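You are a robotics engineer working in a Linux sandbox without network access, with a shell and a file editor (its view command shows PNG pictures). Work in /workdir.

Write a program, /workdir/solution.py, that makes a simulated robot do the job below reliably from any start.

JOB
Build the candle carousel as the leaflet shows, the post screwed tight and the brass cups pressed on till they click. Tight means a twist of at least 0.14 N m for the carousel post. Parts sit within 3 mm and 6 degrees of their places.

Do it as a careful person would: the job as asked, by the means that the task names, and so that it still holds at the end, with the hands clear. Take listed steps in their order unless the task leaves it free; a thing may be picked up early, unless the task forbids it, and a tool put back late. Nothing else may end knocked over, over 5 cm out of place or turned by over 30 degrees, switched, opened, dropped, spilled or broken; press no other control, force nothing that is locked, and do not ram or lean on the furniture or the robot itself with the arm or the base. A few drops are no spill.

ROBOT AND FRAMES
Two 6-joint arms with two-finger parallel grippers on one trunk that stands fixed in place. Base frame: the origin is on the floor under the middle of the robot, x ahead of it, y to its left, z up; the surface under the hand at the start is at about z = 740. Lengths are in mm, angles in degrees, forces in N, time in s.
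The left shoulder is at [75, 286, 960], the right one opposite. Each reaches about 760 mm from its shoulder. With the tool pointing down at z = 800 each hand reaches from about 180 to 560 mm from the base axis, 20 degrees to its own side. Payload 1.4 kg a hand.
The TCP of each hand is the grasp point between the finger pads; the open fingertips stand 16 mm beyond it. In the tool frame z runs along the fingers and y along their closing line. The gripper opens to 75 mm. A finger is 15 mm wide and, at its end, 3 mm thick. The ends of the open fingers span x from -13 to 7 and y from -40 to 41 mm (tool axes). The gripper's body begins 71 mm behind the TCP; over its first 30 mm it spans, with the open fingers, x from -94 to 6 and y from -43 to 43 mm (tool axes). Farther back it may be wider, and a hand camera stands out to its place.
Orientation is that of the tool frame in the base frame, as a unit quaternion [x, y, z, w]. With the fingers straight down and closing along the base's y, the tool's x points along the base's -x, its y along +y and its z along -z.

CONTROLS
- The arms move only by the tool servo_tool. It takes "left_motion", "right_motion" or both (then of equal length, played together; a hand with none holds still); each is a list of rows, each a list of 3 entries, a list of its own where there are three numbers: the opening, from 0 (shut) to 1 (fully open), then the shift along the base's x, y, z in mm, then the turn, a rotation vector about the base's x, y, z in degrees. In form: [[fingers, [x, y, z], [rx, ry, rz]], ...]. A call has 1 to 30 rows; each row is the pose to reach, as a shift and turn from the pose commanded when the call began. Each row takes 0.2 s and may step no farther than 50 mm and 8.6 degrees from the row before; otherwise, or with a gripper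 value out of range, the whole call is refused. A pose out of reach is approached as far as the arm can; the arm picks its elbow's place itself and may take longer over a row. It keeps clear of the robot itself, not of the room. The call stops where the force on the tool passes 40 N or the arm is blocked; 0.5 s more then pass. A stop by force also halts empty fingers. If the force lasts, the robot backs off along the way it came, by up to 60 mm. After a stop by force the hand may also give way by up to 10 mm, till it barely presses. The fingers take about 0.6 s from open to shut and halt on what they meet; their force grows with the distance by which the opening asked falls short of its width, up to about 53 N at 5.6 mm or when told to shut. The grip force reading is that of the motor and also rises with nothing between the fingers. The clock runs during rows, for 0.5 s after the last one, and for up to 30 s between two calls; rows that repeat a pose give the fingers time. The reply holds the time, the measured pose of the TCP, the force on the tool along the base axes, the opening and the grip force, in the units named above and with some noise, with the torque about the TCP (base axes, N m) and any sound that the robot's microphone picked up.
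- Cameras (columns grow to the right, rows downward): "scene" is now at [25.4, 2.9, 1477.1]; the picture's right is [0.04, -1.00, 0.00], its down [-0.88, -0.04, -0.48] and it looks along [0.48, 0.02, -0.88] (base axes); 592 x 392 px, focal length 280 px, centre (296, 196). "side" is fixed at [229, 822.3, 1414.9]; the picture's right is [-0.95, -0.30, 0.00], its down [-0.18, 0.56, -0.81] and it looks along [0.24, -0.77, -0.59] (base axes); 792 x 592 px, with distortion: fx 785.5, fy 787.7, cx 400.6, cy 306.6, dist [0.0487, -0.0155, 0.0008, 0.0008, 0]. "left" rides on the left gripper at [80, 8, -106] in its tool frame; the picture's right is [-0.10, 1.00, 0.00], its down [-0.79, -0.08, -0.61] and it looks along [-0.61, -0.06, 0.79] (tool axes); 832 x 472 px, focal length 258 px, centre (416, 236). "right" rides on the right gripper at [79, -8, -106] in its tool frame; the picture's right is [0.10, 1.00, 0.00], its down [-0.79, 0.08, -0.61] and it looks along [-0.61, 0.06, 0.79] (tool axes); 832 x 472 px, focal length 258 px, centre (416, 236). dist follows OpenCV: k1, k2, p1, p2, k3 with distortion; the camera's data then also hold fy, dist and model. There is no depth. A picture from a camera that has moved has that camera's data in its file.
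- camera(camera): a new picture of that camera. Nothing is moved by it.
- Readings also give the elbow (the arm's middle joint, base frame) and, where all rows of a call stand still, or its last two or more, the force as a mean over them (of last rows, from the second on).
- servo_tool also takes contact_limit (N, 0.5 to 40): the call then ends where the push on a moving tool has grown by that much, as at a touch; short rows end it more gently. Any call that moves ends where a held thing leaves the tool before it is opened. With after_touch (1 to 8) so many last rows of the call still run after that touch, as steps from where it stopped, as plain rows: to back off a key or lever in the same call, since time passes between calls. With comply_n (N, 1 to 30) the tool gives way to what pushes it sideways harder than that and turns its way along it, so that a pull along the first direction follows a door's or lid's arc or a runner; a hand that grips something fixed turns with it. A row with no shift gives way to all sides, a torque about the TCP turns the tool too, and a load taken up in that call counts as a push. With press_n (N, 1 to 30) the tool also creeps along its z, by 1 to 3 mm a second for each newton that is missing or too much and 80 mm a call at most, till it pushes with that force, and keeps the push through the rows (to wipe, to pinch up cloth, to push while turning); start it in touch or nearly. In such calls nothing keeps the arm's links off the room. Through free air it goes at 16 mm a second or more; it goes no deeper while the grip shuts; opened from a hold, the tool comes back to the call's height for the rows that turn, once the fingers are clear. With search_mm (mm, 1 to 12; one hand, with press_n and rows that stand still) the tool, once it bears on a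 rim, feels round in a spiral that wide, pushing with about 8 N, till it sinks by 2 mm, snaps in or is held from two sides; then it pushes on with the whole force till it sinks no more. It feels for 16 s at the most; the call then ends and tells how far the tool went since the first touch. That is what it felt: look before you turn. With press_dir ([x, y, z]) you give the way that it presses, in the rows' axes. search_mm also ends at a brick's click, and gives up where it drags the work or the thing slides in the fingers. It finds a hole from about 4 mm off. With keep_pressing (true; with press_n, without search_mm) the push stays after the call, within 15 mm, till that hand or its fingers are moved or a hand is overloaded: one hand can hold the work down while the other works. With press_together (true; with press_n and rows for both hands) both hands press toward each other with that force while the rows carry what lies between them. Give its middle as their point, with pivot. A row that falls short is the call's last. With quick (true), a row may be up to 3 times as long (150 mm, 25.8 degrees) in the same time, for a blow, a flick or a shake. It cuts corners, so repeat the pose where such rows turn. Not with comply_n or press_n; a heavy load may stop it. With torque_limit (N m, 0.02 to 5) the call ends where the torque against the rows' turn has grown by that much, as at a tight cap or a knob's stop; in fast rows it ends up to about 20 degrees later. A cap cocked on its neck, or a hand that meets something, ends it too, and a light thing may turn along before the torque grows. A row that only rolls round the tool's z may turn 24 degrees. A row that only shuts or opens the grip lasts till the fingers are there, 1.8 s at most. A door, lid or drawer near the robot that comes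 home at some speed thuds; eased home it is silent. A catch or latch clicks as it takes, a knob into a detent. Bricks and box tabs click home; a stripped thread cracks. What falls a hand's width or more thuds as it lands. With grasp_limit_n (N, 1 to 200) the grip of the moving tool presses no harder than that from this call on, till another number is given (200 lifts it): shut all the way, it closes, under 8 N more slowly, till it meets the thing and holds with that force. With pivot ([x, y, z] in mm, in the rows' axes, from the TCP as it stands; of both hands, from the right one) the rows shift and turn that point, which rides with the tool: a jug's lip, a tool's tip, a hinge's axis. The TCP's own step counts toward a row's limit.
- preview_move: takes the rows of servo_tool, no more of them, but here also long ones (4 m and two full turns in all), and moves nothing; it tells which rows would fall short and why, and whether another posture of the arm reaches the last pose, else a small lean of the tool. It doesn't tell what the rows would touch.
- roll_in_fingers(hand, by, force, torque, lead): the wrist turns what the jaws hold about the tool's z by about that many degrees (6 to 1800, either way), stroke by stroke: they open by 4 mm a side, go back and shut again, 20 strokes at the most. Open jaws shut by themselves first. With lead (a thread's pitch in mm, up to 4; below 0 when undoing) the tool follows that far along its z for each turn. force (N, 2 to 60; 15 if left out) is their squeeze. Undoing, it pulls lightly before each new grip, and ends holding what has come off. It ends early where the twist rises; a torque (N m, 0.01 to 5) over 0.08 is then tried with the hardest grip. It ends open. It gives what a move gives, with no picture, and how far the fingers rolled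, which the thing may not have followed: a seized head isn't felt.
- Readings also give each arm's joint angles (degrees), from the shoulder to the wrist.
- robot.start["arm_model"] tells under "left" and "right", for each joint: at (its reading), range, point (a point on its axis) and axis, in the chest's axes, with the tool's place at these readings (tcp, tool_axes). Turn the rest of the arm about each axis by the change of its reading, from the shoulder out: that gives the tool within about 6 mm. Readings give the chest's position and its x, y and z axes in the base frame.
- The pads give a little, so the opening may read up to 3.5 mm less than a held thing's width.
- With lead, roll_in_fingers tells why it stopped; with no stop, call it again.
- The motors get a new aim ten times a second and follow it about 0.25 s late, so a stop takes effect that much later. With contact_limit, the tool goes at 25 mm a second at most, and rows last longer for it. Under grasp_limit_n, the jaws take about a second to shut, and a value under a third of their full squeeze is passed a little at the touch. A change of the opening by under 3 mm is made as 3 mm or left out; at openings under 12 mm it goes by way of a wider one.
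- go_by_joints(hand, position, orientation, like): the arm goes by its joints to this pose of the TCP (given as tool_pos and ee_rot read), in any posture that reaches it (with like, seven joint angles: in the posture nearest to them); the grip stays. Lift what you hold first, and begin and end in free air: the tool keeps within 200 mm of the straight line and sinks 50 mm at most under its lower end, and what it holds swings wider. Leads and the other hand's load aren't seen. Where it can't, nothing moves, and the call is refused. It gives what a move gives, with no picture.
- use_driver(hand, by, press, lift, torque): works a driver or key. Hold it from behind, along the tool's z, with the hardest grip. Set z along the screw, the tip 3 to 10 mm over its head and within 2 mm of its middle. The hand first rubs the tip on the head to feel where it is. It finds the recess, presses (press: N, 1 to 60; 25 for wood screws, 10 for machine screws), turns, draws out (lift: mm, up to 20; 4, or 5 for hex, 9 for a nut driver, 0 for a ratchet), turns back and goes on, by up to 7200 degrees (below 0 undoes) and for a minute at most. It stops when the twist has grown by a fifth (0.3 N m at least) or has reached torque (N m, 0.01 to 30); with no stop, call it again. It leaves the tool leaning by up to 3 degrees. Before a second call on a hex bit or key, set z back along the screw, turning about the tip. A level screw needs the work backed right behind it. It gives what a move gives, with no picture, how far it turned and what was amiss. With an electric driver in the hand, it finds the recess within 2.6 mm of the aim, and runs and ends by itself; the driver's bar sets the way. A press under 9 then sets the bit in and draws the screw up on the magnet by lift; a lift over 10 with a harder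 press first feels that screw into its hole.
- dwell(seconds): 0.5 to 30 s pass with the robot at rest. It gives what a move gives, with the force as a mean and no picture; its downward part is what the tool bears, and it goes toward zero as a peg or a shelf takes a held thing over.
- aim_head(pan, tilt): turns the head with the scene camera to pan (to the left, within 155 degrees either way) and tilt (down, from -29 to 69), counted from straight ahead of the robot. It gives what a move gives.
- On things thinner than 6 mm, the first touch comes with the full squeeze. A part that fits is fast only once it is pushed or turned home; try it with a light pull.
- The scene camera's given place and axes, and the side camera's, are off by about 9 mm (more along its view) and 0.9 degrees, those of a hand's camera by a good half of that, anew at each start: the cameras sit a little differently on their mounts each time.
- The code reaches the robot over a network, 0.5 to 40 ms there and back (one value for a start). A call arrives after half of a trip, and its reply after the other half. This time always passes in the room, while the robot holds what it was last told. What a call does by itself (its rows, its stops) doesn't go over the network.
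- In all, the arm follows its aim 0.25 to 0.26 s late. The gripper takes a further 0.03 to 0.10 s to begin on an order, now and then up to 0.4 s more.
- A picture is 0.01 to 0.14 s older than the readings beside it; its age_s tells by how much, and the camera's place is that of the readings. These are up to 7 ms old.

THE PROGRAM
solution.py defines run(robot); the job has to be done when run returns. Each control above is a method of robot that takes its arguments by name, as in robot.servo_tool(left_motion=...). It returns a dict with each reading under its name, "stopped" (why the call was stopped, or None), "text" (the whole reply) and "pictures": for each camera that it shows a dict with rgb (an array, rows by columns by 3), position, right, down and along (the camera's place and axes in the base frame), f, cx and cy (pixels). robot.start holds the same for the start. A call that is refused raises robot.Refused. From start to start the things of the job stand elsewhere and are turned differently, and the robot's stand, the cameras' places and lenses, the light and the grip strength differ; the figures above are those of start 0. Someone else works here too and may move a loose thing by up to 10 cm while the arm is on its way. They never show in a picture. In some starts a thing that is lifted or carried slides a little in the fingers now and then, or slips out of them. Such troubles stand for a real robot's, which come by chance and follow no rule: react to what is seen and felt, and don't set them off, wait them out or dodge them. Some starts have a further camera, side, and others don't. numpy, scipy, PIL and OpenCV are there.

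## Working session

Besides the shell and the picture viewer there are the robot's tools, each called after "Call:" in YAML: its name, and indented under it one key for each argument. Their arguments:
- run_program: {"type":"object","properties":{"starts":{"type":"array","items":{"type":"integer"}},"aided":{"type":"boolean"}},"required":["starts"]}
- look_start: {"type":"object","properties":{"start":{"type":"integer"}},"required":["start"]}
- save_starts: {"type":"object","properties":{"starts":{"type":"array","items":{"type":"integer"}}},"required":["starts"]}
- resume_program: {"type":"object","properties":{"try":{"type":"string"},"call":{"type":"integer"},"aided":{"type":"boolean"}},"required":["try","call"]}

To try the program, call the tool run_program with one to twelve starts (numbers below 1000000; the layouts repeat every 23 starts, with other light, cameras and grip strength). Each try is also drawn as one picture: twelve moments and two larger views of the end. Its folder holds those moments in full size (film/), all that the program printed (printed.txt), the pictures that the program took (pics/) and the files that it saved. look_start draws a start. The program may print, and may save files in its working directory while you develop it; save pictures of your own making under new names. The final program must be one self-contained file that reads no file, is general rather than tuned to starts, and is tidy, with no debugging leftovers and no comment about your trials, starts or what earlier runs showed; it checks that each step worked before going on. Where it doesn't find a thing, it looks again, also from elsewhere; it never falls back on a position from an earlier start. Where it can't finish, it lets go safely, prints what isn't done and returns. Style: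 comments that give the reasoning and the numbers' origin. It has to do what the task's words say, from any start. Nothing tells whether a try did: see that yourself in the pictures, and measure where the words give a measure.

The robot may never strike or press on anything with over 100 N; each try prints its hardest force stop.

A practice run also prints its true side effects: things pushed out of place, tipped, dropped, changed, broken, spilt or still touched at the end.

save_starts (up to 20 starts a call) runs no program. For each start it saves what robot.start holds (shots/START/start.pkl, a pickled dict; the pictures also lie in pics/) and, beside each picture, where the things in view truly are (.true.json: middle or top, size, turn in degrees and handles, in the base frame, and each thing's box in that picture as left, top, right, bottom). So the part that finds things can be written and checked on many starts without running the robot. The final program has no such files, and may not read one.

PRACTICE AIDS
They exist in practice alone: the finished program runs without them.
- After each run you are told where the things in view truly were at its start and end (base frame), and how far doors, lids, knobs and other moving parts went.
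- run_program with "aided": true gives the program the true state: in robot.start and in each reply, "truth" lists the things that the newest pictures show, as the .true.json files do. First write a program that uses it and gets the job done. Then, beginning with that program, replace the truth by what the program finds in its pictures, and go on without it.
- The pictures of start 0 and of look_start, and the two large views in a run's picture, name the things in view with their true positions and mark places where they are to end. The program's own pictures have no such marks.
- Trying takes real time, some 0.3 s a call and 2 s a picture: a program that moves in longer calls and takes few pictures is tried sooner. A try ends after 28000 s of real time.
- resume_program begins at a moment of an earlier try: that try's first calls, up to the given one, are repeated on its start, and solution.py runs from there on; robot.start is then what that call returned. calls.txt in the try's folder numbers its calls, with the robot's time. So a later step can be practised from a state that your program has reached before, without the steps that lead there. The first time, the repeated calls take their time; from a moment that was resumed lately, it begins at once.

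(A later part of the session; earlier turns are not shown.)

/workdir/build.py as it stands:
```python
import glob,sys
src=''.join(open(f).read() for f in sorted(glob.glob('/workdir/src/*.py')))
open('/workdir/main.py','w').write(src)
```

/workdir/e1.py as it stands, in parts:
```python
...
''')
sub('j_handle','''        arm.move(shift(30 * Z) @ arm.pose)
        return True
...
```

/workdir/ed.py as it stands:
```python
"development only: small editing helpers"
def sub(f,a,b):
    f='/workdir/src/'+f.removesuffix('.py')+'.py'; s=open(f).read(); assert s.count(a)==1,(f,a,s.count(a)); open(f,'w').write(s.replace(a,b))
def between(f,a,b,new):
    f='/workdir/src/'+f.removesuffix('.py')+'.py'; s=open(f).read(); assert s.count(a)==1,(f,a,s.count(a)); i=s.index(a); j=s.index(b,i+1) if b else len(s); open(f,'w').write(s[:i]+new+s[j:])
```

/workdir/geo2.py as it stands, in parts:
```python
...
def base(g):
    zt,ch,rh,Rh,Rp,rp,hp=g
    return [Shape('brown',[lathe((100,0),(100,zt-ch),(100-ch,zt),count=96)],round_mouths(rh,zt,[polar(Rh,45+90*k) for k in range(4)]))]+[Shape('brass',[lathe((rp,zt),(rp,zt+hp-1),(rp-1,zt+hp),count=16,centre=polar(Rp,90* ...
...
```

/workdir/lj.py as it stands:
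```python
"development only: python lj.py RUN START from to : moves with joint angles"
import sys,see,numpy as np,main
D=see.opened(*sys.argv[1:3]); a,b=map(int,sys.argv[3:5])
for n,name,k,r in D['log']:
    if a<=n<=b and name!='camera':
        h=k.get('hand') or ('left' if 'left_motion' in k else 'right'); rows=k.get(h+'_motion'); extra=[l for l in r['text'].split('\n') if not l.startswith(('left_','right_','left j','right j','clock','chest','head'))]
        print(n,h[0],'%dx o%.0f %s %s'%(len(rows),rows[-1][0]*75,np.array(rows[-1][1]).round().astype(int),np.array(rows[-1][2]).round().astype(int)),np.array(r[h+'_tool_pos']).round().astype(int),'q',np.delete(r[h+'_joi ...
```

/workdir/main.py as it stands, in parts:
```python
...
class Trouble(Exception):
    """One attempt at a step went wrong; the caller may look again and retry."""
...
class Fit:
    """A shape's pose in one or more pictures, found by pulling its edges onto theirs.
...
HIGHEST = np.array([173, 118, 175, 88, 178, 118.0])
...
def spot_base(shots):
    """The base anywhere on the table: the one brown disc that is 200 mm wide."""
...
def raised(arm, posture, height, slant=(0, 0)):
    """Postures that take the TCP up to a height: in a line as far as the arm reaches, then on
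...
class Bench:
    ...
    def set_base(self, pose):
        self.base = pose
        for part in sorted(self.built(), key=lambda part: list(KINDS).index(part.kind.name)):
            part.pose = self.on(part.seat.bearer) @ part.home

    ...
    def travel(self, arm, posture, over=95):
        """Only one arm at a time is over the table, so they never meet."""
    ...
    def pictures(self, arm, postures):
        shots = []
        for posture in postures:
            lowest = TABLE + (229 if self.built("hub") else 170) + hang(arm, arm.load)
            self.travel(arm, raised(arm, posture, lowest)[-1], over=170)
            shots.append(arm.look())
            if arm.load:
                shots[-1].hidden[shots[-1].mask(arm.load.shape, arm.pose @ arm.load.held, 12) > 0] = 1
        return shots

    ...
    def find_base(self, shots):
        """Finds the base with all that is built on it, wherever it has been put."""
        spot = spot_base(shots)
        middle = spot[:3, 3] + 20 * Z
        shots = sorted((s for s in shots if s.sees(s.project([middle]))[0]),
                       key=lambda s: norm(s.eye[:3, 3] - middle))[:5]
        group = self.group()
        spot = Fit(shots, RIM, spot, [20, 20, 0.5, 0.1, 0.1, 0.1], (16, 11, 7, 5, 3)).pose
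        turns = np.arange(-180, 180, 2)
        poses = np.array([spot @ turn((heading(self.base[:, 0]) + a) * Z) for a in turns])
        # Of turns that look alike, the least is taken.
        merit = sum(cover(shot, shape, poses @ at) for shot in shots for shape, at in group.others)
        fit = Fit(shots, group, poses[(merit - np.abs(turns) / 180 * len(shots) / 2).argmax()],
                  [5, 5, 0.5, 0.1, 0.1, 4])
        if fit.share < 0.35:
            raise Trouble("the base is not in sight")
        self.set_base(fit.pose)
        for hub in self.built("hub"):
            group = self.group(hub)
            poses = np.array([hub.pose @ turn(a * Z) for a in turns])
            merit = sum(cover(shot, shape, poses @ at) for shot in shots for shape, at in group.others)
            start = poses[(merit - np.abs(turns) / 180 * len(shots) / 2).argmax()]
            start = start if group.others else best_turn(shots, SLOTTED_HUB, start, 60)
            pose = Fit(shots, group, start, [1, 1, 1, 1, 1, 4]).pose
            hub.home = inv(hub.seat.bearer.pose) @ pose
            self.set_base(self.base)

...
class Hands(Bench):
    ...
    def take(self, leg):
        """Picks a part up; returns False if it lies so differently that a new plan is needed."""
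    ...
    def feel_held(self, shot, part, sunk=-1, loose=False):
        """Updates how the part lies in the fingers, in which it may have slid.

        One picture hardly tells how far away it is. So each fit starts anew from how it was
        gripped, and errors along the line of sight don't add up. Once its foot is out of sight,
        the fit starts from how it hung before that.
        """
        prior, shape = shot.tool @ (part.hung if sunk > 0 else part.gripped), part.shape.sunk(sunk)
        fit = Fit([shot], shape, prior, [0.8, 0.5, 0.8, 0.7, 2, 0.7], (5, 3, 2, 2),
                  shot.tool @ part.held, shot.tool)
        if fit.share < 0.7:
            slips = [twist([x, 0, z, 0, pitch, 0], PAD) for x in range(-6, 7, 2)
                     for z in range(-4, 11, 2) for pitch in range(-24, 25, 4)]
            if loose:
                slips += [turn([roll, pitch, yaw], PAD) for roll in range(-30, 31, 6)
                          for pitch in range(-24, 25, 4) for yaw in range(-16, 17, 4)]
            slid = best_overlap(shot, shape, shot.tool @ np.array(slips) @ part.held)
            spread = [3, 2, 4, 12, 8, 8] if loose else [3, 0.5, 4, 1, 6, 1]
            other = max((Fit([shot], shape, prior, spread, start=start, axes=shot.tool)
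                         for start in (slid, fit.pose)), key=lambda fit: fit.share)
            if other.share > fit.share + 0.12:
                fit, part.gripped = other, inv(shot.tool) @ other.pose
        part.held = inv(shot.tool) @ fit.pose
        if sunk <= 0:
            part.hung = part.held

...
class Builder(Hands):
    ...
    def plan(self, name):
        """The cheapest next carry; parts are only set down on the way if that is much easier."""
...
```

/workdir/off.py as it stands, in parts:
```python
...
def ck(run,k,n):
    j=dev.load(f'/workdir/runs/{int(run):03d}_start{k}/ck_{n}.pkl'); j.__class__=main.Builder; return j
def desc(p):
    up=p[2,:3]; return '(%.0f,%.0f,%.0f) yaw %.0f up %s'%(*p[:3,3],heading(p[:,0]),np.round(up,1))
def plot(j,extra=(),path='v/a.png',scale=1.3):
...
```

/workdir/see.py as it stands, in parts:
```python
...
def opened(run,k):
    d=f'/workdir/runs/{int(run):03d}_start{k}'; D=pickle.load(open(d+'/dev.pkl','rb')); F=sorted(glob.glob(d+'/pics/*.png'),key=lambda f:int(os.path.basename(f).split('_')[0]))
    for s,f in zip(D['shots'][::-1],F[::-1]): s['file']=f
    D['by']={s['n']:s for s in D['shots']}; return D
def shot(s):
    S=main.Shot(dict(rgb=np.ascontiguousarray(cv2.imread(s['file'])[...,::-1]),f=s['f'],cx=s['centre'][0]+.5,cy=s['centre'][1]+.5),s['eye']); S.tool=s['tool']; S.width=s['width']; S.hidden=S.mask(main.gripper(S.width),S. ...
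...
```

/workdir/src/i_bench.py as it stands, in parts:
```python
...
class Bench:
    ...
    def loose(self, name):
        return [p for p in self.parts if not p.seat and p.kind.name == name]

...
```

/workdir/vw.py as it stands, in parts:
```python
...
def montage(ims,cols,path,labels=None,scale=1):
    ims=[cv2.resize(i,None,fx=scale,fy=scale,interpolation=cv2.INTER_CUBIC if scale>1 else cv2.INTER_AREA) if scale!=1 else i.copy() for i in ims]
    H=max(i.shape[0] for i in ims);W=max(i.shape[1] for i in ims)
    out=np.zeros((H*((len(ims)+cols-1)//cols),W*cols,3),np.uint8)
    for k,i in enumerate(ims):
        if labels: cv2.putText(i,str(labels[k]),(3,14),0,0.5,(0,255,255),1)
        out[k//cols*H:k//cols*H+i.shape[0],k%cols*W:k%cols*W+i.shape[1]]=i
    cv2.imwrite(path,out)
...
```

View /workdir/v/a.png

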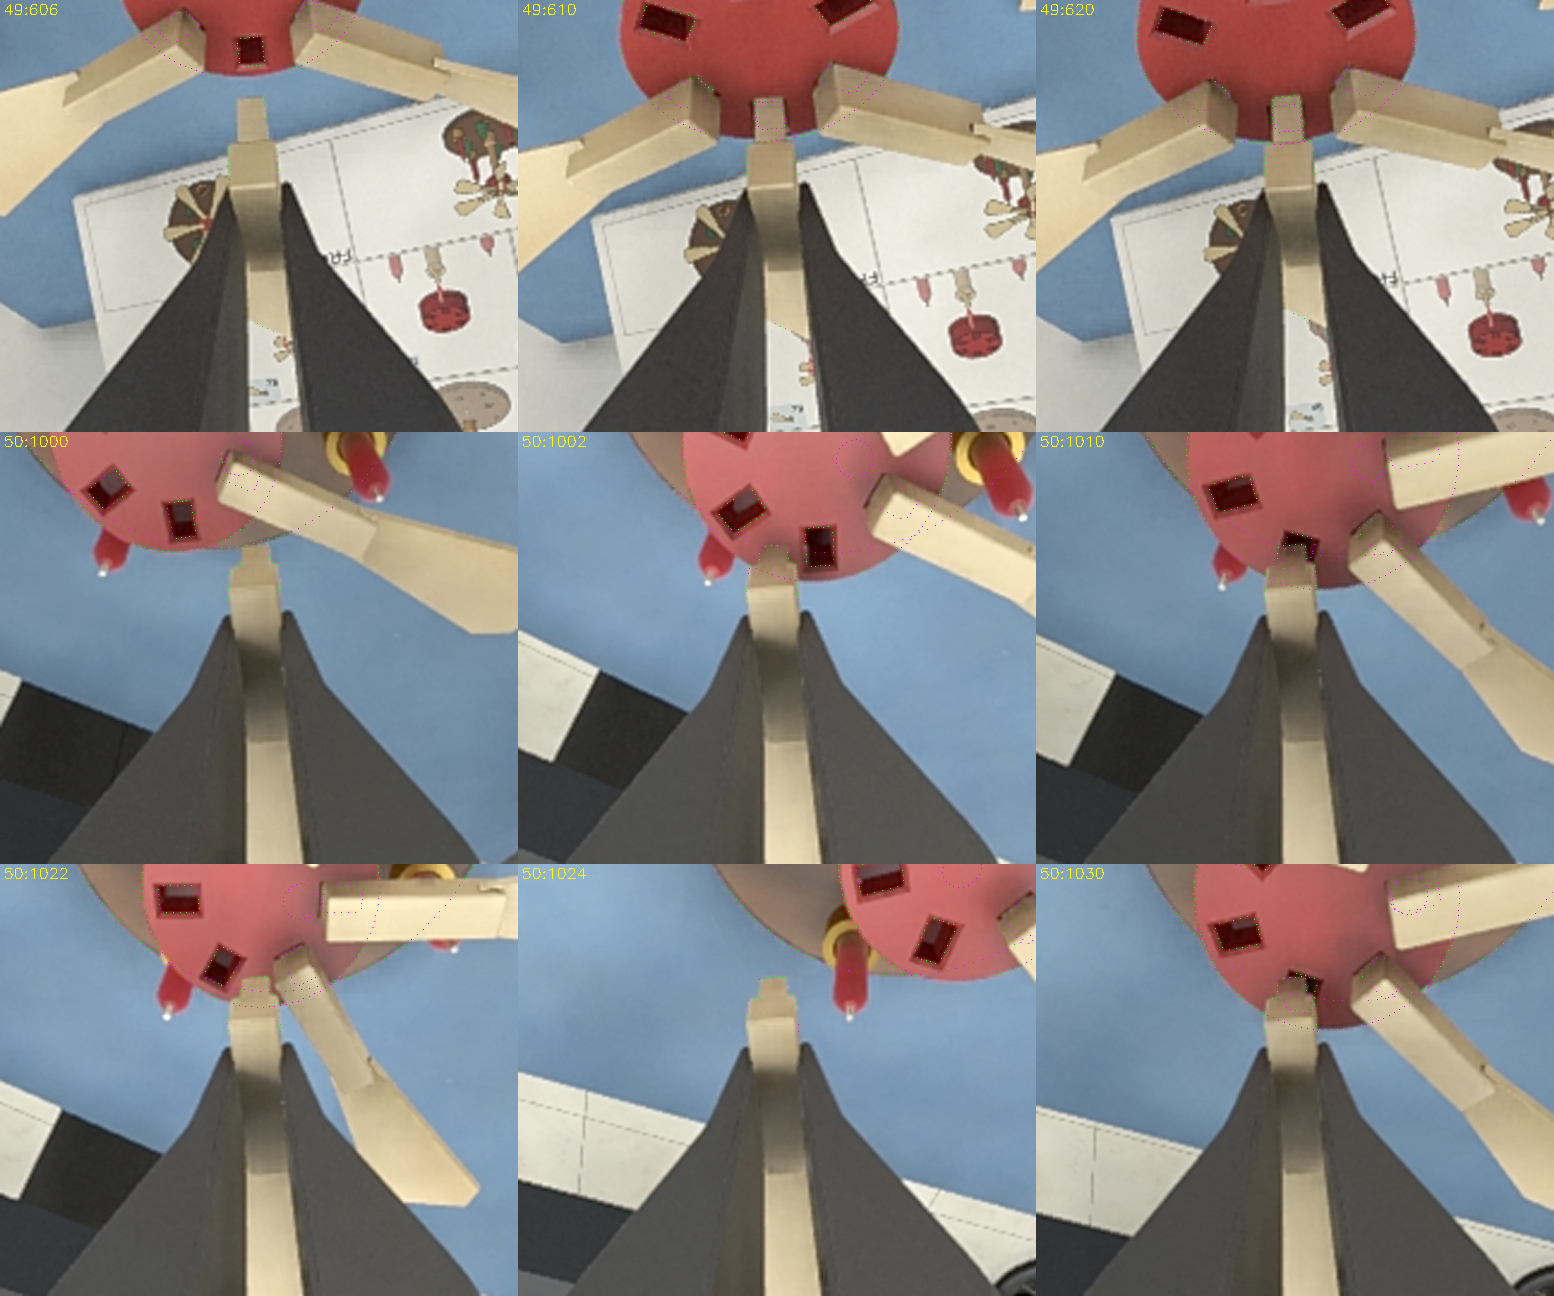

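```bash
cd /workdir && export OMP_NUM_THREADS=1 OPENBLAS_NUM_THREADS=1 && python lj.py 45 50 1095 1194 100 | cut -c1-200 | awk '$1>1120'; cat > fb.py <<'E'
from off import *
import see,sys,vw
run,k,n0,a,b=map(int,sys.argv[1:6])
D=see.opened(run,k); j=ck(run,k,n0); own=[s for s in D['shots'] if a<=s['n']<=b and s['tag']=='pictures'][:14]
print([s['n'] for s in own])
shots=[see.shot(s) for s in own]; print('base',desc(j.base),'spot',spot_base(shots)[:2,3])
init=Fit.__init__
def i2(f,*a,**k): init(f,*a,**k); print('fit',len(a[0]),desc(f.pose),f.share,f.count)
Fit.__init__=i2
try: j.find_base(shots)
except Trouble as t: print(t)
vw.montage([np.ascontiguousarray(s.raw[::2,::2,::-1]) for s in shots],4,'v/a.png',[str(s['n']) for s in own])
E
python see.py 45 50 >/dev/null; python - <<'E'
import see
D=see.opened(45,50); print([s['n'] for s in D['shots'] if s['tag']=='pictures' and s['n']>1000])
E
```

```text
1121 l 6x o0 [ 0  0 -1] [0 0 0] [403  43 956] q [  42   28   76   74   89 -114] F [ 1 -1  8] w 9.0 
1123 l 6x o0 [ 0 -1  0] [0 0 0] [403  43 956] q [  42   28   76   73   89 -114] F [1 0 5] w 9.0 
1125 l 6x o0 [0 0 0] [0 0 0] [404  43 956] q [  42   28   75   74   89 -114] F [ 2 -2  5] w 9.0 
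1127 l 6x o0 [0 1 0] [0 0 0] [403  44 956] q [  42   28   75   74   89 -114] F [ 2 -2  6] w 9.0 
1129 l 6x o0 [ 0 -1  0] [0 0 0] [404  42 956] q [  42   28   76   73   89 -114] F [ 0 -1  6] w 9.0 
1130 l 2x o0 [1 1 9] [ 0 -1 -1] [404  44 958] q [  42   28   76   74   89 -115] F [ 2 -2  1] w 9.0 
1131 l 5x o0 [-1  2 17] [0 0 0] [403  45 972] q [  42   28   72   77   89 -115] F [-3  3 -2] w 9.0 
1133 l 2x o0 [-8 11 -4] [3 2 0] [395  55 968] q [  42   28   73   79   90 -115] F [ 2 -2  1] w 9.0 
1134 l 6x o0 [ 1 -2 30] [0 0 0] [ 404   47 1000] q [  42   29   64   85   90 -115] F [-1  1 -3] w 9.0 
1135 l 23x o0 [-162  345    1] [  9   6 157] [ 234  398 1000] q [-24   0 102  86  90 -24] F [-1 -1 -2] w 9.0 
1137 l 12x o0 [   9 -214    4] [3 0 0] [ 242  184 1005] q [25  2 99 86 87 25] F [ 0  2 -2] w 9.0 
1139 l 12x o0 [  36 -150    3] [ -5  -8 -70] [ 279   32 1008] q [ 53  25  68  85  90 -16] F [-2  2 -1] w 9.0 
1141 l 9x o0 [169  83   2] [-8 -6 45] [ 459  109 1011] q [26 39 44 82 90  1] F [-3  0 -2] w 9.0 
1143 l 9x o0 [ 21 230  -6] [ 1  5 25] [ 489  348 1000] q [-6 39 47 83 89 -6] F [ 1  0 -1] w 9.0 
1145 l 14x o0 [-75  61  12] [  8  10 -80] [ 394  408 1014] q [ -8  17  78  85  95 -88] F [1 0 1] w 9.0 
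1147 l 20x o0 [ -31 -294   -2] [ -2  -6 134] [ 367  114 1014] q [24 20 73 85 90 79] F [0 0 0] w 9.0 
1149 l 14x o0 [-133  316  -32] [  3  -4 -30] [229 431 982] q [-36  -8 110  72  90 -11] F [2 0 0] w 9.0 
1150 r 7x o22 [21 38 16] [ 3 12 25] [ 250 -391  995] q [-20   2 101  84  93 -19] F [-3  0 -2] w 22.3 
1152 r 11x o22 [  0 210   0] [0 0 0] [ 250 -182  995] q [25  4 99 84 87 25] F [-1  0  0] w 22.3 
1154 r 12x o22 [ 30 150   0] [ 5 -7 70] [279 -32 996] q [ 53  26  68  85  90 -17] F [1 0 0] w 22.3 
1156 r 9x o22 [171 -84   0] [  8  -7 -45] [ 450 -116  996] q [25 41 45 84 90  0] F [-6 -2 -4] w 22.3 
1158 r 9x o22 [  39 -226   -5] [  0   0 -25] [ 490 -340  991] q [-5 41 46 83 90 -5] F [1 1 1] w 22.3 
1160 r 14x o22 [-70 -70   0] [-7  8 80] [ 421 -410  989] q [-10  23  75  82  90 -90] F [3 0 1] w 22.3 
1162 r 20x o22 [-50 300   0] [   0    0 -135] [ 371 -112  991] q [24 22 76 82 90 80] F [0 1 0] w 22.3 
1164 r 1x o22 [ 1 -3  0] [0 0 0] [ 370 -114  990] q [24 22 76 82 90 79] F [-3 -2 -2] w 22.3 
1165 r 3x o22 [ 0  0 15] [0 0 0] [ 371 -114 1006] q [24 22 72 86 90 79] F [-1 -1 -1] w 22.3 
1166 r 10x o22 [-108 -237  -10] [ 4  7 55] [ 263 -351  996] q [-10   3 100  85  92 -10] F [ 3 -1  1] w 22.3 
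1168 r 10x o22 [  0 210   0] [0 0 0] [ 262 -143  996] q [31 10 91 85 86 30] F [-1 -1 -1] w 22.3 
1170 r 12x o22 [ 25 143  -3] [ 6 -9 70] [288   2 993] q [ 55  32  59  86  90 -15] F [-1 -3 -3] w 22.3 
1172 r 9x o22 [160 -87  -6] [  6  -5 -45] [446 -84 987] q [29 44 40 85 91  4] F [0 0 0] w 22.3 
1174 r 9x o22 [  55 -216   -5] [  0   0 -25] [ 503 -300  981] q [ 0 44 42 83 90  0] F [-2  0 -1] w 22.3 
1176 r 14x o22 [-70 -70  10] [-7  8 80] [ 434 -371  989] q [ -4  25  72  83  90 -84] F [0 0 0] w 22.3 
1178 r 20x o22 [-50 300   0] [   0    0 -135] [384 -72 991] q [29 30 65 86 90 84] F [-2 -1 -1] w 22.3 
1180 r 14x o22 [-153 -360  -10] [-3 -4 30] [ 230 -432  980] q [-36  -8 111  72  89 -11] F [ 1 -2  0] w 22.3 
1181 l 8x o0 [ 27 -82  21] [ -3  11 -25] [ 255  349 1002] q [-11   0 101  86  91 -10] F [-1 -1 -2] w 9.0 
1183 l 10x o0 [   1 -206    1] [-1  0  0] [ 258  145 1003] q [30  8 92 85 86 30] F [-1  1  0] w 9.0 
1185 l 13x o0 [  28 -143   12] [ -6 -13 -70] [ 287   -3 1017] q [ 55  29  59  85  90 -15] F [ 1 -3  1] w 9.0 
1187 l 9x o0 [158  86  -2] [-7 -4 45] [ 454   78 1016] q [29 40 41 82 90  4] F [ 4 -3  2] w 9.0 
1189 l 9x o0 [ 35 222  -7] [ 2  6 25] [ 502  307 1003] q [-1 40 44 82 90 -1] F [ 2 -1  0] w 9.0 
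1191 l 14x o0 [-72  63   9] [ 11  10 -80] [ 408  369 1015] q [ -2  19  76  85  96 -82] F [ 2 -1  0] w 9.0 
1193 l 20x o0 [ -28 -297  -12] [ -5  -6 135] [ 387   70 1005] q [29 27 65 84 90 84] F [ 0  1 -1] w 9.0 
[1136, 1138, 1140, 1142, 1144, 1146, 1148, 1151, 1153, 1155, 1157, 1159, 1161, 1163, 1167, 1169, 1171, 1173, 1175, 1177, 1179, 1182, 1184, 1186, 1188, 1190, 1192, 1194, 1439, 1441, 1443, 1445, 1447, 1449, 1451, 1454, 1456, 1458, 1460, 1462, 1464, 1466, 1470, 1472, 1474, 1476, 1478, 1480, 1482, 1485, 1487, 1489, 1491, 1493, 1498, 1500, 1502, 1504, 1506, 1508, 1510, 1513, 1515, 1517, 1519, 1521, 1523, 1525]
```

```bash
cd /workdir && export OMP_NUM_THREADS=1 OPENBLAS_NUM_THREADS=1 && ls runs/045_start50/ck_1[2-5]*; tail -4 runs/045_start50/trace.txt | cut -c1-200; python fb.py 45 50 1525 1439 1466;  python lj.py 45 50 1430 1500 100 | grep -v "w [0-9.]* $"
```

```text
runs/045_start50/ck_1201.pkl
runs/045_start50/ck_1209.pkl
runs/045_start50/ck_1211.pkl
runs/045_start50/ck_1227.pkl
runs/045_start50/ck_1283.pkl
runs/045_start50/ck_1298.pkl
runs/045_start50/ck_1315.pkl
runs/045_start50/ck_1382.pkl
runs/045_start50/ck_1392.pkl
runs/045_start50/ck_1410.pkl
runs/045_start50/ck_1525.pkl
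1382 turn -70 True got -73
1392 vane l 107 >11.4 14s w14.4
1410 vane l 2 =3.8 0s w9.4 10.7,-0.7,46.1' -11.7,4.2,18.6' [ -0.1,-0.9,14.3 0.1,-0.8,14.9' -0.8,-0.4,9.9 -0.2,-0.7,10.1' -0.0,-0.3,6.5 0.0,-0.7,6.1' ] 0.0,-0.7,6.1 0.6,-0.5,0.8 0.6,-0.5,0.8 P1 1 0.6,-
1525 stock [438.7  57.3] po0 tr0 cu0 ca0 hu0 va0 []
[1439, 1441, 1443, 1445, 1447, 1449, 1451, 1454, 1456, 1458, 1460, 1462, 1464, 1466]
base (439,57,738) yaw 0 up [-0. -0.  1.] spot [432.  56.]
fit 5 (438,57,739) yaw -0 up [-0. -0.  1.] 0.34005037783375314 794
fit 5 (438,58,736) yaw 0 up [-0. -0.  1.] 0.2990161630358398 2846
the base is not in sight
1494 l 14x o20 [-56  65  13] [ 10  10 -80] [511 372 981] q [ -8  45  41  81  89 -10] F [ 0  0 -2] w 20.2 left hand out of reach, approached as far as the arm can: row 2 (row 2: joint 4 at its end (1 is at 
1496 l 4x o20 [ 0  0 10] [0 0 0] [510 372 983] q [ -8  44  42  81  89 -10] F [-2  1 -2] w 20.2 left hand out of reach, approached as far as the arm can: row 2 (row 2: joint 4 at its end (1 is at 
```

View /workdir/v/a.png

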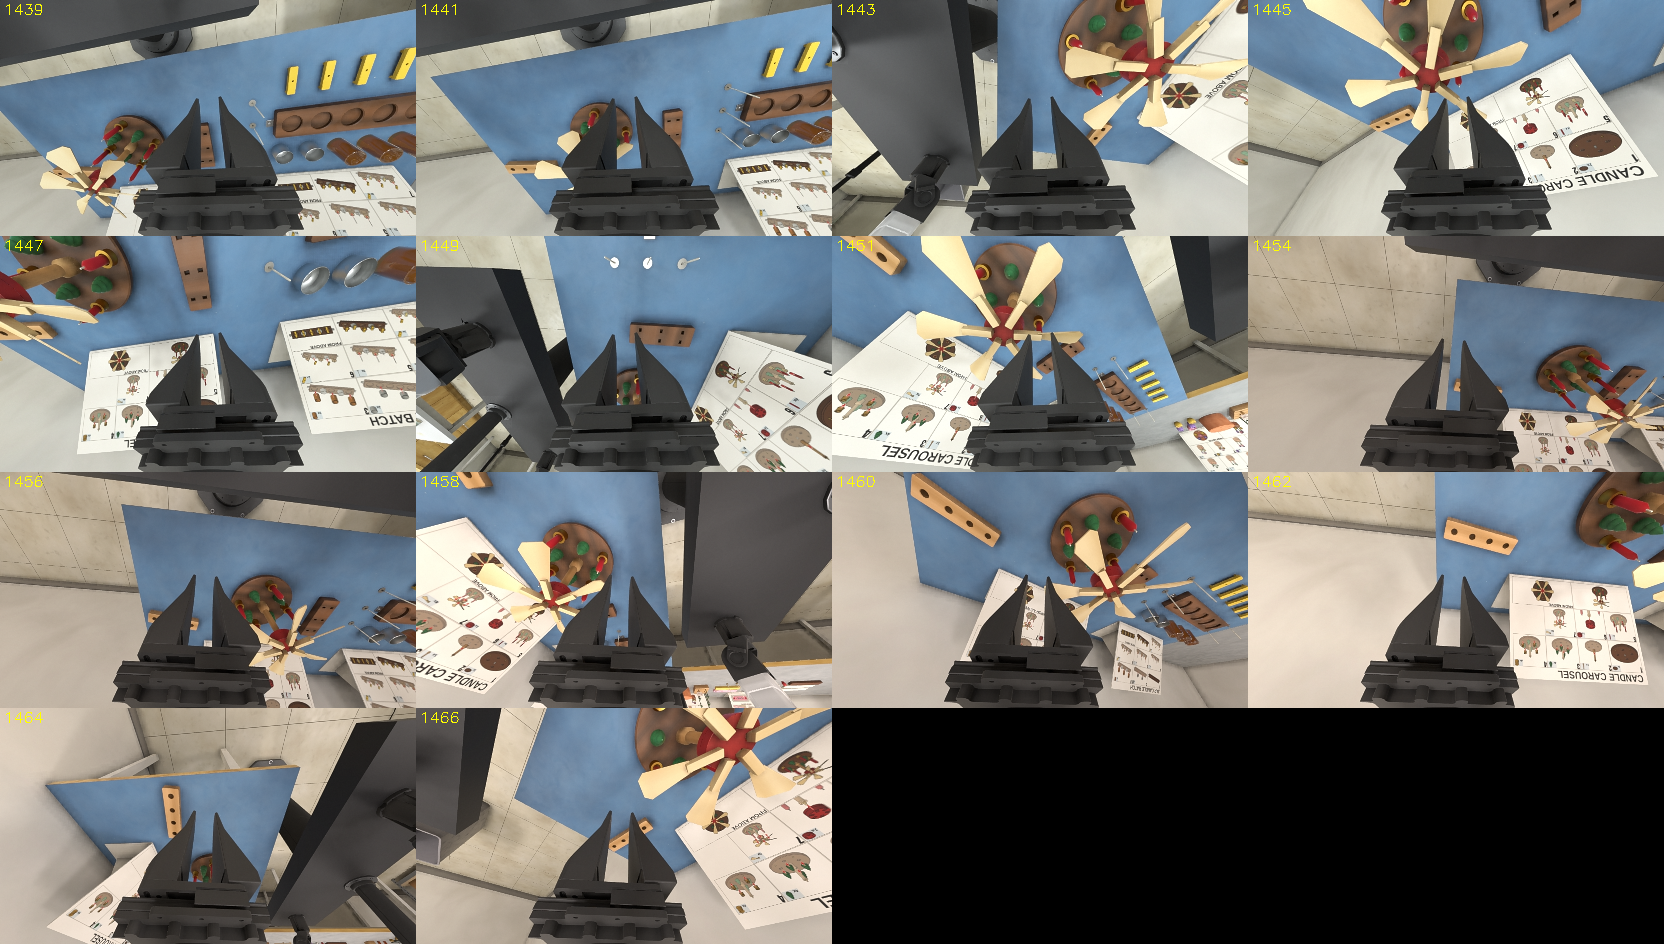

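```bash
cd /workdir && export OMP_NUM_THREADS=1 OPENBLAS_NUM_THREADS=1 && python - <<'E'
from ed import *
sub('j_handle','''        if fit.share < 0.7:
            slips =''','''        if fit.share < 0.85:
            slips =''')
sub('j_handle','''            if other.share > fit.share + 0.12:
                fit, part.gripped''','''            # A freer fit always does somewhat better; a true slide mends most of what is amiss.
            if other.share > fit.share + 0.07 + 0.4 * (1 - fit.share):
                fit, part.gripped''')
sub('i_bench','''            self.travel(arm, raised(arm, posture, lowest)[-1], over=170)
''','''            # Up here the wrist trails its aim by some degrees, and the aim has to be in reach.
            self.travel(arm, np.minimum(raised(arm, posture, lowest)[-1], HIGHEST - 6), over=170)
''')
sub('i_bench','''        if fit.share < 0.35:
            raise Trouble("the base is not in sight")
        self.set_base(fit.pose)
        for hub''','''        # The pictures disagree by a pixel or two, and in some the rotor hides most of the base.
        if all(Fit([shot], group, fit.pose, [3, 3, 3, 1, 1, 1], (4, 3, 2)).share < 0.45
               for shot in shots):
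            raise Trouble("the base is not in sight")
        self.set_base(fit.pose)
        for hub''')
E
python build.py; python fb.py 45 50 1525 1439 1466; python fb.py 45 50 1525 1470 1493;  python fb.py 45 47 669 640 669
```

```text
[1439, 1441, 1443, 1445, 1447, 1449, 1451, 1454, 1456, 1458, 1460, 1462, 1464, 1466]
base (439,57,738) yaw 0 up [-0. -0.  1.] spot [432.  56.]
fit 5 (438,57,739) yaw -0 up [-0. -0.  1.] 0.34005037783375314 794
fit 5 (438,58,736) yaw 0 up [-0. -0.  1.] 0.2990161630358398 2846
fit 1 (435,60,741) yaw 0 up [-0.  0.  1.] 0.46238532110091746 545
fit 5 (438,58,883) yaw -111 up [-0. -0.  1.] 0.5347222222222222 1440
[1470, 1472, 1474, 1476, 1478, 1480, 1482, 1485, 1487, 1489, 1491, 1493]
base (439,57,738) yaw 0 up [-0. -0.  1.] spot [432.  56.]
fit 5 (437,57,739) yaw -0 up [ 0. -0.  1.] 0.4250343878954608 727
fit 5 (438,57,738) yaw 0 up [-0. -0.  1.] 0.5244338498212158 2517
fit 1 (437,59,741) yaw -0 up [-0. -0.  1.] 0.4851301115241636 538
fit 5 (437,58,884) yaw -111 up [-0. -0.  1.] 0.840937114673243 811
[642, 644, 646, 648, 650, 652, 654, 657, 659, 661, 663, 665, 667, 669]
base (461,-32,738) yaw -13 up [0. 0. 1.] spot [460. -32.]
fit 5 (461,-32,739) yaw -0 up [0. 0. 1.] 0.5645677694770544 937
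fit 5 (462,-32,738) yaw -13 up [0. 0. 1.] 0.6256684491978609 2992
fit 1 (461,-33,740) yaw -13 up [ 0. -0.  1.] 0.8038585209003215 622
fit 5 (462,-32,884) yaw -12 up [0. 0. 1.] 0.7203791469194313 1055
```

```bash
cd /workdir && export OMP_NUM_THREADS=1 OPENBLAS_NUM_THREADS=1 && grep -n -A0 'REPLAN\|TROUBLE' runs/045_start{46,47,48,49,50,51,52,53,55}/trace.txt | cut -c1-140; for k in 46 48; do python see.py 45 $k | grep as_planned | awk '$1>600' | cut -c1-220; done
```

```text
runs/045_start46/trace.txt:19:617 hub l 5 =2.2 1s w70.7 TROUBLE a hub is not where it was
--
runs/045_start46/trace.txt:22:679 vane r 19 >10.1 47s w0.0 TROUBLE the fingers closed to 0.0 mm on a vane
--
runs/045_start46/trace.txt:38:1046 vane r 9 =11.6 21s REPLAN w20.1
--
runs/045_start47/trace.txt:19:625 vane l 4 =4.3 13s w9.1 TROUBLE the base is not where it was
--
runs/045_start47/trace.txt:36:1015 TROUBLE no hand can bring a vane to its seat
--
runs/045_start48/trace.txt:7:220 tree r 2 =5.2 5s w28.1 -0.3,1.9,45.2' -3.2,2.5,38.6' 0.2,2.6,20.4' [ -0.1,-2.3,3.8 0.3,-2.1,2.5 0.8,-1.3,6.
--
runs/045_start48/trace.txt:22:693 vane r 3 =4.8 35s REPLAN w20.3
--
runs/045_start48/trace.txt:27:770 vane r 3 =5.1 31s REPLAN w20.0
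--
runs/045_start48/trace.txt:37:969 vane r 9 >6.8 23s REPLAN w20.0
--
runs/045_start48/trace.txt:42:1063 vane l 127 >13.2 10s REPLAN w38.3
--
runs/045_start48/trace.txt:48:1173 vane r 9 =12.3 10s REPLAN w20.0
runs/045_start48/trace.txt:49:1177 vane r 22 >18.5 9s w11.3 TROUBLE no clear way for the right arm
--
runs/045_start48/trace.txt:53:1241 vane r 2 =4.6 11s REPLAN w19.1
--
runs/045_start49/trace.txt:21:593 vane l 4 =5.6 14s w9.2 -2.4,0.6,34.5' -0.6,0.2,14.5' [ -0.4,-0.2,10.3 -0.7,0.3,11.7' 0.1,-1.0,11.4 -0.6,-0
--
runs/045_start49/trace.txt:32:946 vane r 9 >6.4 35s REPLAN w19.9
--
runs/045_start50/trace.txt:35:986 vane l 2 =4.3 0s w9.0 10.1,-16.4,37.0' -5.7,6.9,16.0' [ 5.4,-2.5,15.3 6.3,-2.6,15.2' 0.1,2.5,10.9 2.3,0.1,
--
runs/045_start50/trace.txt:39:1209 vane l 3 =3.3 1s REPLAN w20.2
--
runs/045_start51/trace.txt:6:200 tree r 3 =3.6 4s w42.3 TROUBLE a tree is not where it was
--
runs/045_start51/trace.txt:25:662 vane l 4 =4.0 25s REPLAN w19.4
--
runs/045_start52/trace.txt:11:313 cup r 5 =2.2 2s w23.8 TROUBLE a cup slipped out of the right hand
--
runs/045_start52/trace.txt:36:948 vane r 3 =2.6 1s REPLAN w20.3
--
runs/045_start52/trace.txt:38:971 vane r 2 =4.1 4s REPLAN w20.3
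--
runs/045_start53/trace.txt:11:348 cup r 4 =2.2 5s w38.0 TROUBLE a cup is not where it was
--
runs/045_start55/trace.txt:36:867 vane l 14 >10.7 14s REPLAN w23.0
620 l as_planned HUB 0.00/115 [ 0.  0.  0.  0. -0. -0.] HUB 0.00/121 [ 0.  0.  0. -0. -0. -0.]
654 l as_planned HUB 0.99/112 [ 2.1 -0.6 -1.7 -0.1  0.   0.5]
657 l as_planned HUB 0.99/130 [0.4 0.8 0.  0.  0.  1.1]
682 r as_planned VANE 0.87/137 [ 0.1  0.7 -1.   1.1 -0.5 -0.1] VANE 0.88/137 [ 0.3 -0.8 -0.9  1.2 -0.5  3.9] VANE 0.70/127 [  8.6   0.1   0.1  -3.7  14.6 -13. ]
685 r as_planned VANE 0.98/165 [ 1.6 -0.8  0.2 -0.1 -0.1 -0.6]
723 l as_planned VANE 0.80/128 [-0.8  0.6  0.8  2.6 -1.1  2.2] VANE 0.81/128 [-0.8  0.6  0.8  2.6 -1.1  2.3] VANE 0.41/120 [ 0.1 -0.3 -2.3 -0.9  7.   6.1]
726 l as_planned VANE 0.99/148 [-0.4 -2.6  1.   0.3  0.3 -0.1]
742 r as_planned VANE 0.91/138 [-4.5 -1.5 -1.2 -0.1  0.9 -0.4]
745 r as_planned VANE 1.00/59 [-0.7  1.4 -0.8  0.1 -0.3 -0. ]
761 r as_planned VANE 1.00/99 [-1.8  5.1 -1.9 -5.6 -2.7 -0.6]
764 r as_planned VANE 0.99/77 [-0.  -0.7 -0.8 -0.5 -0.3 -0.7]
804 r as_planned VANE 0.93/102 [ 0.4  0.3  0.  -0.5  2.3 -0.3]
807 r as_planned VANE 0.97/125 [ 1.1  0.5 -0.4  0.1 -0.3  0.1]
821 r as_planned VANE 0.98/117 [-1.3 -1.1 -1.6  1.1  0.5 -0.2]
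824 r as_planned VANE 1.00/115 [ 1.3  1.  -1.2 -0.2 -0.3  0.2]
838 l as_planned VANE 0.99/101 [-3.6  3.  -2.  -5.1 -2.7 -0.4]
841 l as_planned VANE 0.99/75 [-1.8 -0.5  0.7 -1.2 -0.2  0.4]
875 l as_planned VANE 0.98/156 [ 2.3  1.1 -1.2 -1.2  1.4  0.6]
878 l as_planned VANE 0.98/169 [ 0.6 -0.2 -0.2 -0.1 -0.4 -0.1]
893 r as_planned VANE 0.95/131 [-4.2 -2.1 -1.4 -0.4  0.9  0.2]
896 r as_planned VANE 0.98/101 [ 0.   1.5 -0.5  0.2  0.3  0. ]
912 l as_planned VANE 0.13/104 [ 0.  -0.3  1.9  0.4  3.2  3.7] VANE 0.97/108 [ 2.2 -0.9 -0.8 -6.7 -0.8 -0.5] VANE 0.40/131 [-2.3  0.7  0.5 -0.8  1.  -2.4]
915 l as_planned VANE 0.73/75 [ 0.  -1.6 -1.5 -2.1 -0.6 -0.1]
948 l as_planned VANE 0.88/137 [ 0.9  0.4 -1.4 -1.2 -0.1 -0.1] VANE 0.88/137 [ 0.9  0.4 -1.5 -1.2 -0.1 -0.1] VANE 0.35/121 [ 1.5 -0.9 -3.2 -5.4 -1.1 -0.2]
951 l as_planned VANE 0.66/112 [ 1.   0.1  0.1 -0.2 -0.2 -0.1]
965 r as_planned VANE 1.00/114 [ 2.5 -3.  -1.8  1.1 -0.9 -1.6]
968 r as_planned VANE 0.92/118 [ 1.3  0.1 -1.7 -0.3  0.  -0. ]
983 r as_planned VANE 1.00/102 [-1.1  3.  -1.9 -5.6 -2.6  0. ]
986 r as_planned VANE 0.95/76 [ 1.5 -0.9 -1.   0.  -0.2 -0.8]
1030 l as_planned VANE 0.98/134 [ 2.8 -1.8 -3.1  2.4 -2.   1.2]
1033 l as_planned VANE 0.93/121 [-0.   1.7  0.9  0.  -0.1 -0. ]
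1050 r as_planned VANE 0.07/132 [ 1.2 -3.8 -3.2  0.1  3.9 -3.6] VANE 0.50/141 [-2.1 -3.  -2.1 -6.   1.2 -0.1] VANE 0.99/141 [ 3.3  2.1 -2.1  0.8  0.7 -1.7]
1052 r as_planned VANE 1.00/136 [ 0.4  0.1 -1.2 -1.5 -0.8 -0.3]
1055 r as_planned VANE 1.00/156 [ 1.9 -1.7 -0.5  0.  -0.4 -0.3]
1069 r as_planned VANE 0.98/122 [-4.  -1.2 -1.8  2.1  4.8 -1.5]
1072 r as_planned VANE 0.90/172 [ 1.6  2.8 -0.5  1.1  1.6  0.8]
1095 l as_planned VANE 1.00/182 [ 1.7  0.1 -1.8  1.2 -1.   0.7]
1098 l as_planned VANE 0.90/211 [ 0.8  0.9 -0.3  0.6  0.5  0.1]
1114 r as_planned VANE 0.99/118 [ 1.  -1.  -1.7  0.7  0.9 -0.1]
1117 r as_planned VANE 0.94/104 [ 1.4  0.4 -1.5  0.3 -0.3 -0. ]
1132 l as_planned VANE 0.01/140 [-3.3  1.2  2.5 -0.6  2.3 -1. ] VANE 1.00/145 [-0.7 -1.7 -0.6 -6.1 -2.5  2.9] VANE 0.65/149 [-2.3  3.7  6.8 -9.1  5.7 -6.9]
1135 l as_planned VANE 0.89/191 [-0.8 -2.3 -2.5 -1.4 -0.2  0.2]
622 r as_planned CANDLE 0.89/46 [-0.6  1.5 -1.7  0.  -0.  -2.4] CANDLE 0.89/47 [-6.1 -1.6 -2.1 -0.  -0.  -1.7]
625 r as_planned CANDLE 0.91/66 [ 3.3  0.   0.   0.  -0.  -0.5]
648 r as_planned HUB 0.99/111 [-1.3 -0.3 -1.3 -0.   0.  -0. ]
651 r as_planned HUB 0.98/126 [ 0.6 -0.1 -0.3  0.   0.2 -0.1]
679 l as_planned VANE 0.99/128 [ 2.  -2.4 -2.1  0.7  0.9 -0.3]
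682 l as_planned VANE 0.99/160 [ 0.4 -0.9 -0.2 -0.4 -0.7  0.2]
697 r as_planned VANE 0.52/79 [ 4.8 -4.4 -1.   7.7  8.6 -4.5] VANE 0.46/80 [-0.6 -4.6 -0.4  7.2  7.3 -4.9] VANE 0.94/98 [ 2.4  0.   1.8  0.1 -2.1 -3. ]
699 r as_planned VANE 0.99/153 [-1.  -1.5 -2.2 -1.   1.7  0.4]
702 r as_planned VANE 1.00/168 [ 0.8 -1.5 -0.4  0.3 -0.2 -0.2]
714 r as_planned VANE 1.00/130 [-1.7  1.9 -0.8  4.4 -4.6 -1.3]
717 r as_planned VANE 0.99/173 [ 2.1  1.5 -1.7  0.2  1.7  0.9]
731 r as_planned VANE 0.99/102 [-3.8 -0.1 -0.6 -0.5 -6.8 -0.6]
734 r as_planned VANE 0.98/84 [-0.5 -1.5  1.  -0.  -0.2 -0.9]
756 l as_planned VANE 0.99/138 [ 3.3 -1.3 -1.8  1.   0.1  0. ]
759 l as_planned VANE 0.99/161 [ 1.1 -0.6 -0.9 -0.1  0.6  0.3]
774 r as_planned VANE 0.64/85 [ 7.3 -3.2 -1.8  8.9 10.4 -3.9] VANE 0.56/81 [-2.4 -7.1  1.7  8.7  5.1 -5.7] VANE 0.92/97 [ 0.6  0.6  1.4  0.1 -2.2  1.3]
776 r as_planned VANE 0.99/157 [-0.3 -1.3 -2.  -1.   2.   0.4]
779 r as_planned VANE 0.99/170 [ 0.3 -0.9 -0.1  0.2 -0.4 -0.1]
791 r as_planned VANE 1.00/129 [-2.5  0.7 -0.6  4.5 -4.6 -2.1]
794 r as_planned VANE 0.99/174 [ 1.9  1.9 -1.9  0.2  1.4  0.8]
809 r as_planned VANE 0.99/103 [-3.3  0.  -0.7 -0.4 -6.8 -0.3]
812 r as_planned VANE 0.94/86 [-0.3 -2.3  0.9 -0.1 -0.4 -0.8]
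841 l as_planned VANE 0.97/135 [ 0.2 -1.7 -1.3 -0.1  0.4  0. ]
844 l as_planned VANE 0.99/160 [ 1.  -0.7 -0.4  0.1 -0.2  0. ]
857 r as_planned VANE 0.99/138 [-5.4 -0.3 -1.6 -0.9  1.4 -0.5]
860 r as_planned VANE 0.98/122 [ 0.5  0.6 -1.8  0.3 -0.6 -0. ]
875 r as_planned VANE 0.98/102 [-0.2 -1.3 -0.2 -6.8 -0.8 -0.4]
878 r as_planned VANE 0.85/81 [-0.9 -0.6  0.6 -0.1  0.  -0.6]
954 l as_planned VANE 1.00/128 [-0.9 -1.   0.4  1.4  2.7  4.3]
957 l as_planned VANE 0.99/123 [0.3 0.5 0.2 0.6 0.1 0.1]
973 r as_planned VANE 0.12/132 [ 5.1 -1.6 -1.8  2.1  4.1 -1.3] VANE 0.52/137 [-2.6 -3.1  0.1 -9.1 -1.7 -2.6] VANE 0.99/136 [ 1.2 -1.5 -0.7  0.9  0.9 -2.5]
975 r as_planned VANE 0.99/153 [ 1.6 -1.  -0.3 -1.8 -0.8 -0.5]
978 r as_planned VANE 1.00/172 [ 0.1 -1.1  0.1  0.2 -0.5 -0.2]
992 r as_planned VANE 1.00/130 [-2.4  1.5 -1.1  4.6 -4.5 -0.7]
995 r as_planned VANE 0.99/172 [ 2.1  2.3 -1.6  0.4  1.1  0.8]
1008 r as_planned VANE 0.99/100 [ 0.7  3.4 -1.  -1.6  5.8  0. ]
1011 r as_planned VANE 0.85/80 [ 0.1  1.   0.3 -0.  -0.9  0.5]
1066 l as_planned VANE 0.99/119 [ 3.5 -0.7  2.1  0.7  0.8 -1.2]
1069 l as_planned VANE 0.85/112 [ 5.4  0.6 -1.9 -0.3 -0.3  0. ]
1072 l as_planned VANE 0.80/128 [-2.8 -3.1 -0.3  0.9  0.7  1.5] VANE 1.00/131 [ 0.9 -0.  -0.4  0.1 -0.3  1.3] VANE 0.31/118 [ 0.9 -0.4 -2.4 -1.9 -3.9  1.5]
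1075 l as_planned VANE 0.96/105 [-0.8  1.3 -2.1 -0.2 -0.3  0.2]
1091 r as_planned VANE 0.75/134 [-2.7 -0.8 -0.1  0.   3.7 -1.1] VANE 1.00/139 [-1.  -1.4 -2.3  0.2  1.1  2.4] VANE 0.26/125 [-0.3 -2.  -3.4  3.4 -2.9  2.2]
1094 r as_planned VANE 0.98/124 [-0.9  1.3 -1.5  0.2 -0.6  0.1]
1108 r as_planned VANE 0.99/86 [ 0.4  1.3 -0.5 -7.4 -0.8 -1.3]
1111 r as_planned VANE 0.93/81 [-0.9 -1.3  0.9  0.4  0.  -0.8]
1137 l as_planned VANE 0.99/144 [ 2.6 -3.5  0.1  1.2 -0.3 -0.6]
1140 l as_planned VANE 0.99/137 [ 0.9 -1.4 -1.2 -0.  -0.1  0.1]
1155 l as_planned VANE 0.95/151 [-2.9  0.9 -2.8  0.4  1.1 -0.8]
1158 l as_planned VANE 0.98/154 [ 1.6 -0.9 -1.6 -0.9 -0.8  0.3]
1177 r as_planned VANE 0.17/131 [ 5.7 -0.1 -1.5  1.9  5.3 -1.5] VANE 0.50/136 [ 3.4 -1.2  0.7 -6.6 -4.6 -1.4] VANE 0.97/134 [ 1.1  1.2 -0.4  0.2  1.  -0.9]
1179 r as_planned VANE 0.99/140 [ 0.8 -0.8  0.4 -1.  -1.  -0.7]
1182 r as_planned VANE 0.99/163 [ 1.  -1.2 -0.7  0.3 -0.6 -0.1]
1227 l as_planned VANE 1.00/146 [ 0.7  0.6 -3.  -1.  -0.1 -0.6]
1230 l as_planned VANE 1.00/161 [ 1.  -0.8 -1.4  0.4 -0.7  0.1]
1245 r as_planned VANE 0.58/90 [ 6.1 -5.5 -2.2  5.   6.8 -6. ] VANE 0.58/86 [  0.4  -6.2   0.1   3.7   3.  -11.7] VANE 0.97/101 [ 1.3 -3.2  2.2  0.5 -2.9 -6.4]
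1247 r as_planned VANE 0.99/155 [-0.3 -1.6 -2.9 -1.3  2.6  0.8]
1250 r as_planned VANE 0.99/170 [ 0.4 -1.1 -0.1  0.2 -0.3 -0.1]
1263 l as_planned VANE 1.00/146 [ 0.1 -0.1 -3.3 -1.  -0.1 -0.2]
1266 l as_planned VANE 0.99/157 [ 1.9  0.2 -1.4  0.4 -0.8  0.3]
1284 r as_planned VANE 0.95/75 [-2.3  3.3  1.4  4.9  3.  -0.5]
1287 r as_planned VANE 0.88/77 [-0.   0.7 -0.1  1.1  1.2  1. ]
```

```bash
cd /workdir && export OMP_NUM_THREADS=1 OPENBLAS_NUM_THREADS=1 && sed -i 's/(4, 3, 2)).share < 0.45$/(4, 3, 2)).share < 0.4/' src/i_bench.py && python lj.py 45 46 680 694; python lj.py 45 48 1177 1192; python - <<'E'
from off import *
import see
j=ck(45,46,679); l=j.plan('vane'); print(desc(l.part.pose), l.arm.name,l.choice,l.take[:3,3], l.take[:3,2],l.take[:3,1])
D=see.opened(45,46); s=D['by'][685]; p=s['fits'][0]['pose']; print(desc(p), (p@l.grasp.pose)[:3,3], s['tool'][:3,3], s['tool'][:3,2])
j=ck(45,46,721); print([desc(p.pose) for p in j.loose('vane')])
for n in (1015,1046):
  j=ck(45,47,n); print([desc(p.pose) for p in j.loose('vane')],desc(j.base), j.loose('vane')[0].failures.sum())
j=ck(45,47,1015); plot(j,scale=1.0)
E
```

```text
680 l 17x o66 [-220  432   17] [ 4 18 61] [229 429 981] q [-36  -8 112  72  89 -11] F [ 0 -1 -1] w 66.1 
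681 r 28x o22 [ 153  595 -170] [-56 -39 109] [382 166 812] q [ 70  61  74   6 136 -46] F [1 1 0] w 20.9 
683 r 2x o22 [ 11   5 -10] [1 0 0] [393 170 801] q [ 69  63  72   4 135 -47] F [-1 -2  1] w 20.9 
684 r 6x o22 [ 39   8 -28] [0 0 0] [431 179 775] q [ 66  72  61   3 133 -50] F [-2 -5  2] w 20.9 
686 r 2x o22 [ 2 -1 -1] [0 0 0] [433 178 773] q [ 65  72  61   3 133 -50] F [ 0 -2  1] w 20.9 
687 r 5x o22 [12  2 -7] [0 0 0] [446 181 770] q [ 64  75  57   3 133 -52] F [ 0 -1  1] w 20.9 
688 r 2x o22 [-1  0 -3] [0 0 0] [446 181 767] q [ 64  75  56   3 133 -52] F [-1 -2  2] w 20.9 
689 r 2x o0 [0 0 0] [0 0 0] [446 181 765] q [ 64  76  56   3 133 -52] F [0 0 1] w 0.0 
690 r 1x o0 [-1  2  5] [0 0 0] [445 181 765] q [ 64  76  56   3 133 -52] F [ 1  2 -1] w 0.0 
691 r 2x o12 [0 0 0] [0 0 0] [445 181 765] q [ 64  76  56   3 133 -52] F [1 1 0] w 12.2 
692 r 6x o12 [-25  -6  16] [0 0 0] [421 174 778] q [ 66  70  65   2 134 -50] F [1 3 0] w 12.2 
693 r 24x o12 [-159 -525  214] [ 34  58 -92] [ 262 -350  996] q [-10   2 100  85  92 -11] F [0 1 0] w 12.2 
1178 r 14x o22 [-35  40   3] [-36 -22  -2] [ 361 -342  834] q [ -6   7 132  22  83 -46] F [0 0 0] w 23.2 
1180 r 3x o22 [  1  -1 -15] [-1 -1 -1] [ 361 -342  819] q [ -6   9 135  17  84 -45] F [-3  1  0] w 23.2 
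1181 r 6x o22 [  3  -6 -47] [0 0 0] [ 364 -349  772] q [ -7  18 137   5  84 -46] F [-1  0  1] w 23.2 
1183 r 5x o22 [  2  -3 -15] [0 0 0] [ 366 -351  758] q [ -7  22 138   2  84 -47] F [0 1 0] w 23.2 
1184 r 2x o0 [0 0 0] [0 0 0] [ 366 -351  757] q [ -7  22 138   2  84 -47] F [-2  0  1] w 11.3 
1185 r 4x o0 [ 0  0 30] [0 0 0] [ 364 -351  784] q [ -7  16 136   9  84 -47] F [ 1  0 -3] w 11.3 
1186 r 1x o0 [-1  0 -3] [0 0 0] [ 365 -351  784] q [ -7  16 136   9  84 -46] F [ 0 -1  1] w 11.3 
1187 r 5x o0 [-3  4 30] [0 0 0] [ 360 -348  812] q [ -6  11 135  16  84 -46] F [ 0  0 -1] w 11.3 
1188 r 15x o0 [-99  -3 181] [  0  27 -40] [ 263 -349  995] q [-10   2 101  85  92 -10] F [-2  1 -2] w 11.3 
1190 r 10x o0 [ -5 207   9] [ 0 -1  0] [ 257 -147 1004] q [30  8 92 86 86 30] F [ 0 -1 -2] w 11.3 
1192 r 12x o0 [ 29 145   0] [  6 -11  70] [ 287    0 1004] q [ 55  31  59  86  90 -15] F [-4 -5 -2] w 11.3 
(443,197,751) yaw -61 up [-0.2 -0.5  0.8] right 821 [445.2 178.  760.3] [ 0.8  0.2 -0.5] [-0.5 -0.1 -0.8]
(445,197,751) yaw -61 up [-0.2 -0.5  0.8] [446.6 177.6 759.3] [432.3 176.6 768.2] [ 0.8  0.2 -0.5]
['(241,32,744) yaw 63 up [ 0.1 -1.   0.1]', '(330,244,744) yaw 169 up [ 0.1 -1.   0.1]', '(646,132,743) yaw -128 up [ 0.1 -1.   0.2]', '(555,342,748) yaw 63 up [ 0.1 -1.   0.2]', '(601,191,747) yaw 78 up [ 0.1 -1.   0.2]', '(454,202,746) yaw -51 up [ 0.1 -1.   0.2]']
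['(443,184,753) yaw 160 up [ 0.   0.2 -1. ]'] (459,-32,738) yaw -13 up [-0. -0.  1.] 0.0
['(440,184,752) yaw 160 up [ 0.   0.2 -1. ]'] (461,-32,738) yaw -13 up [-0. -0.  1.] 0.0
```

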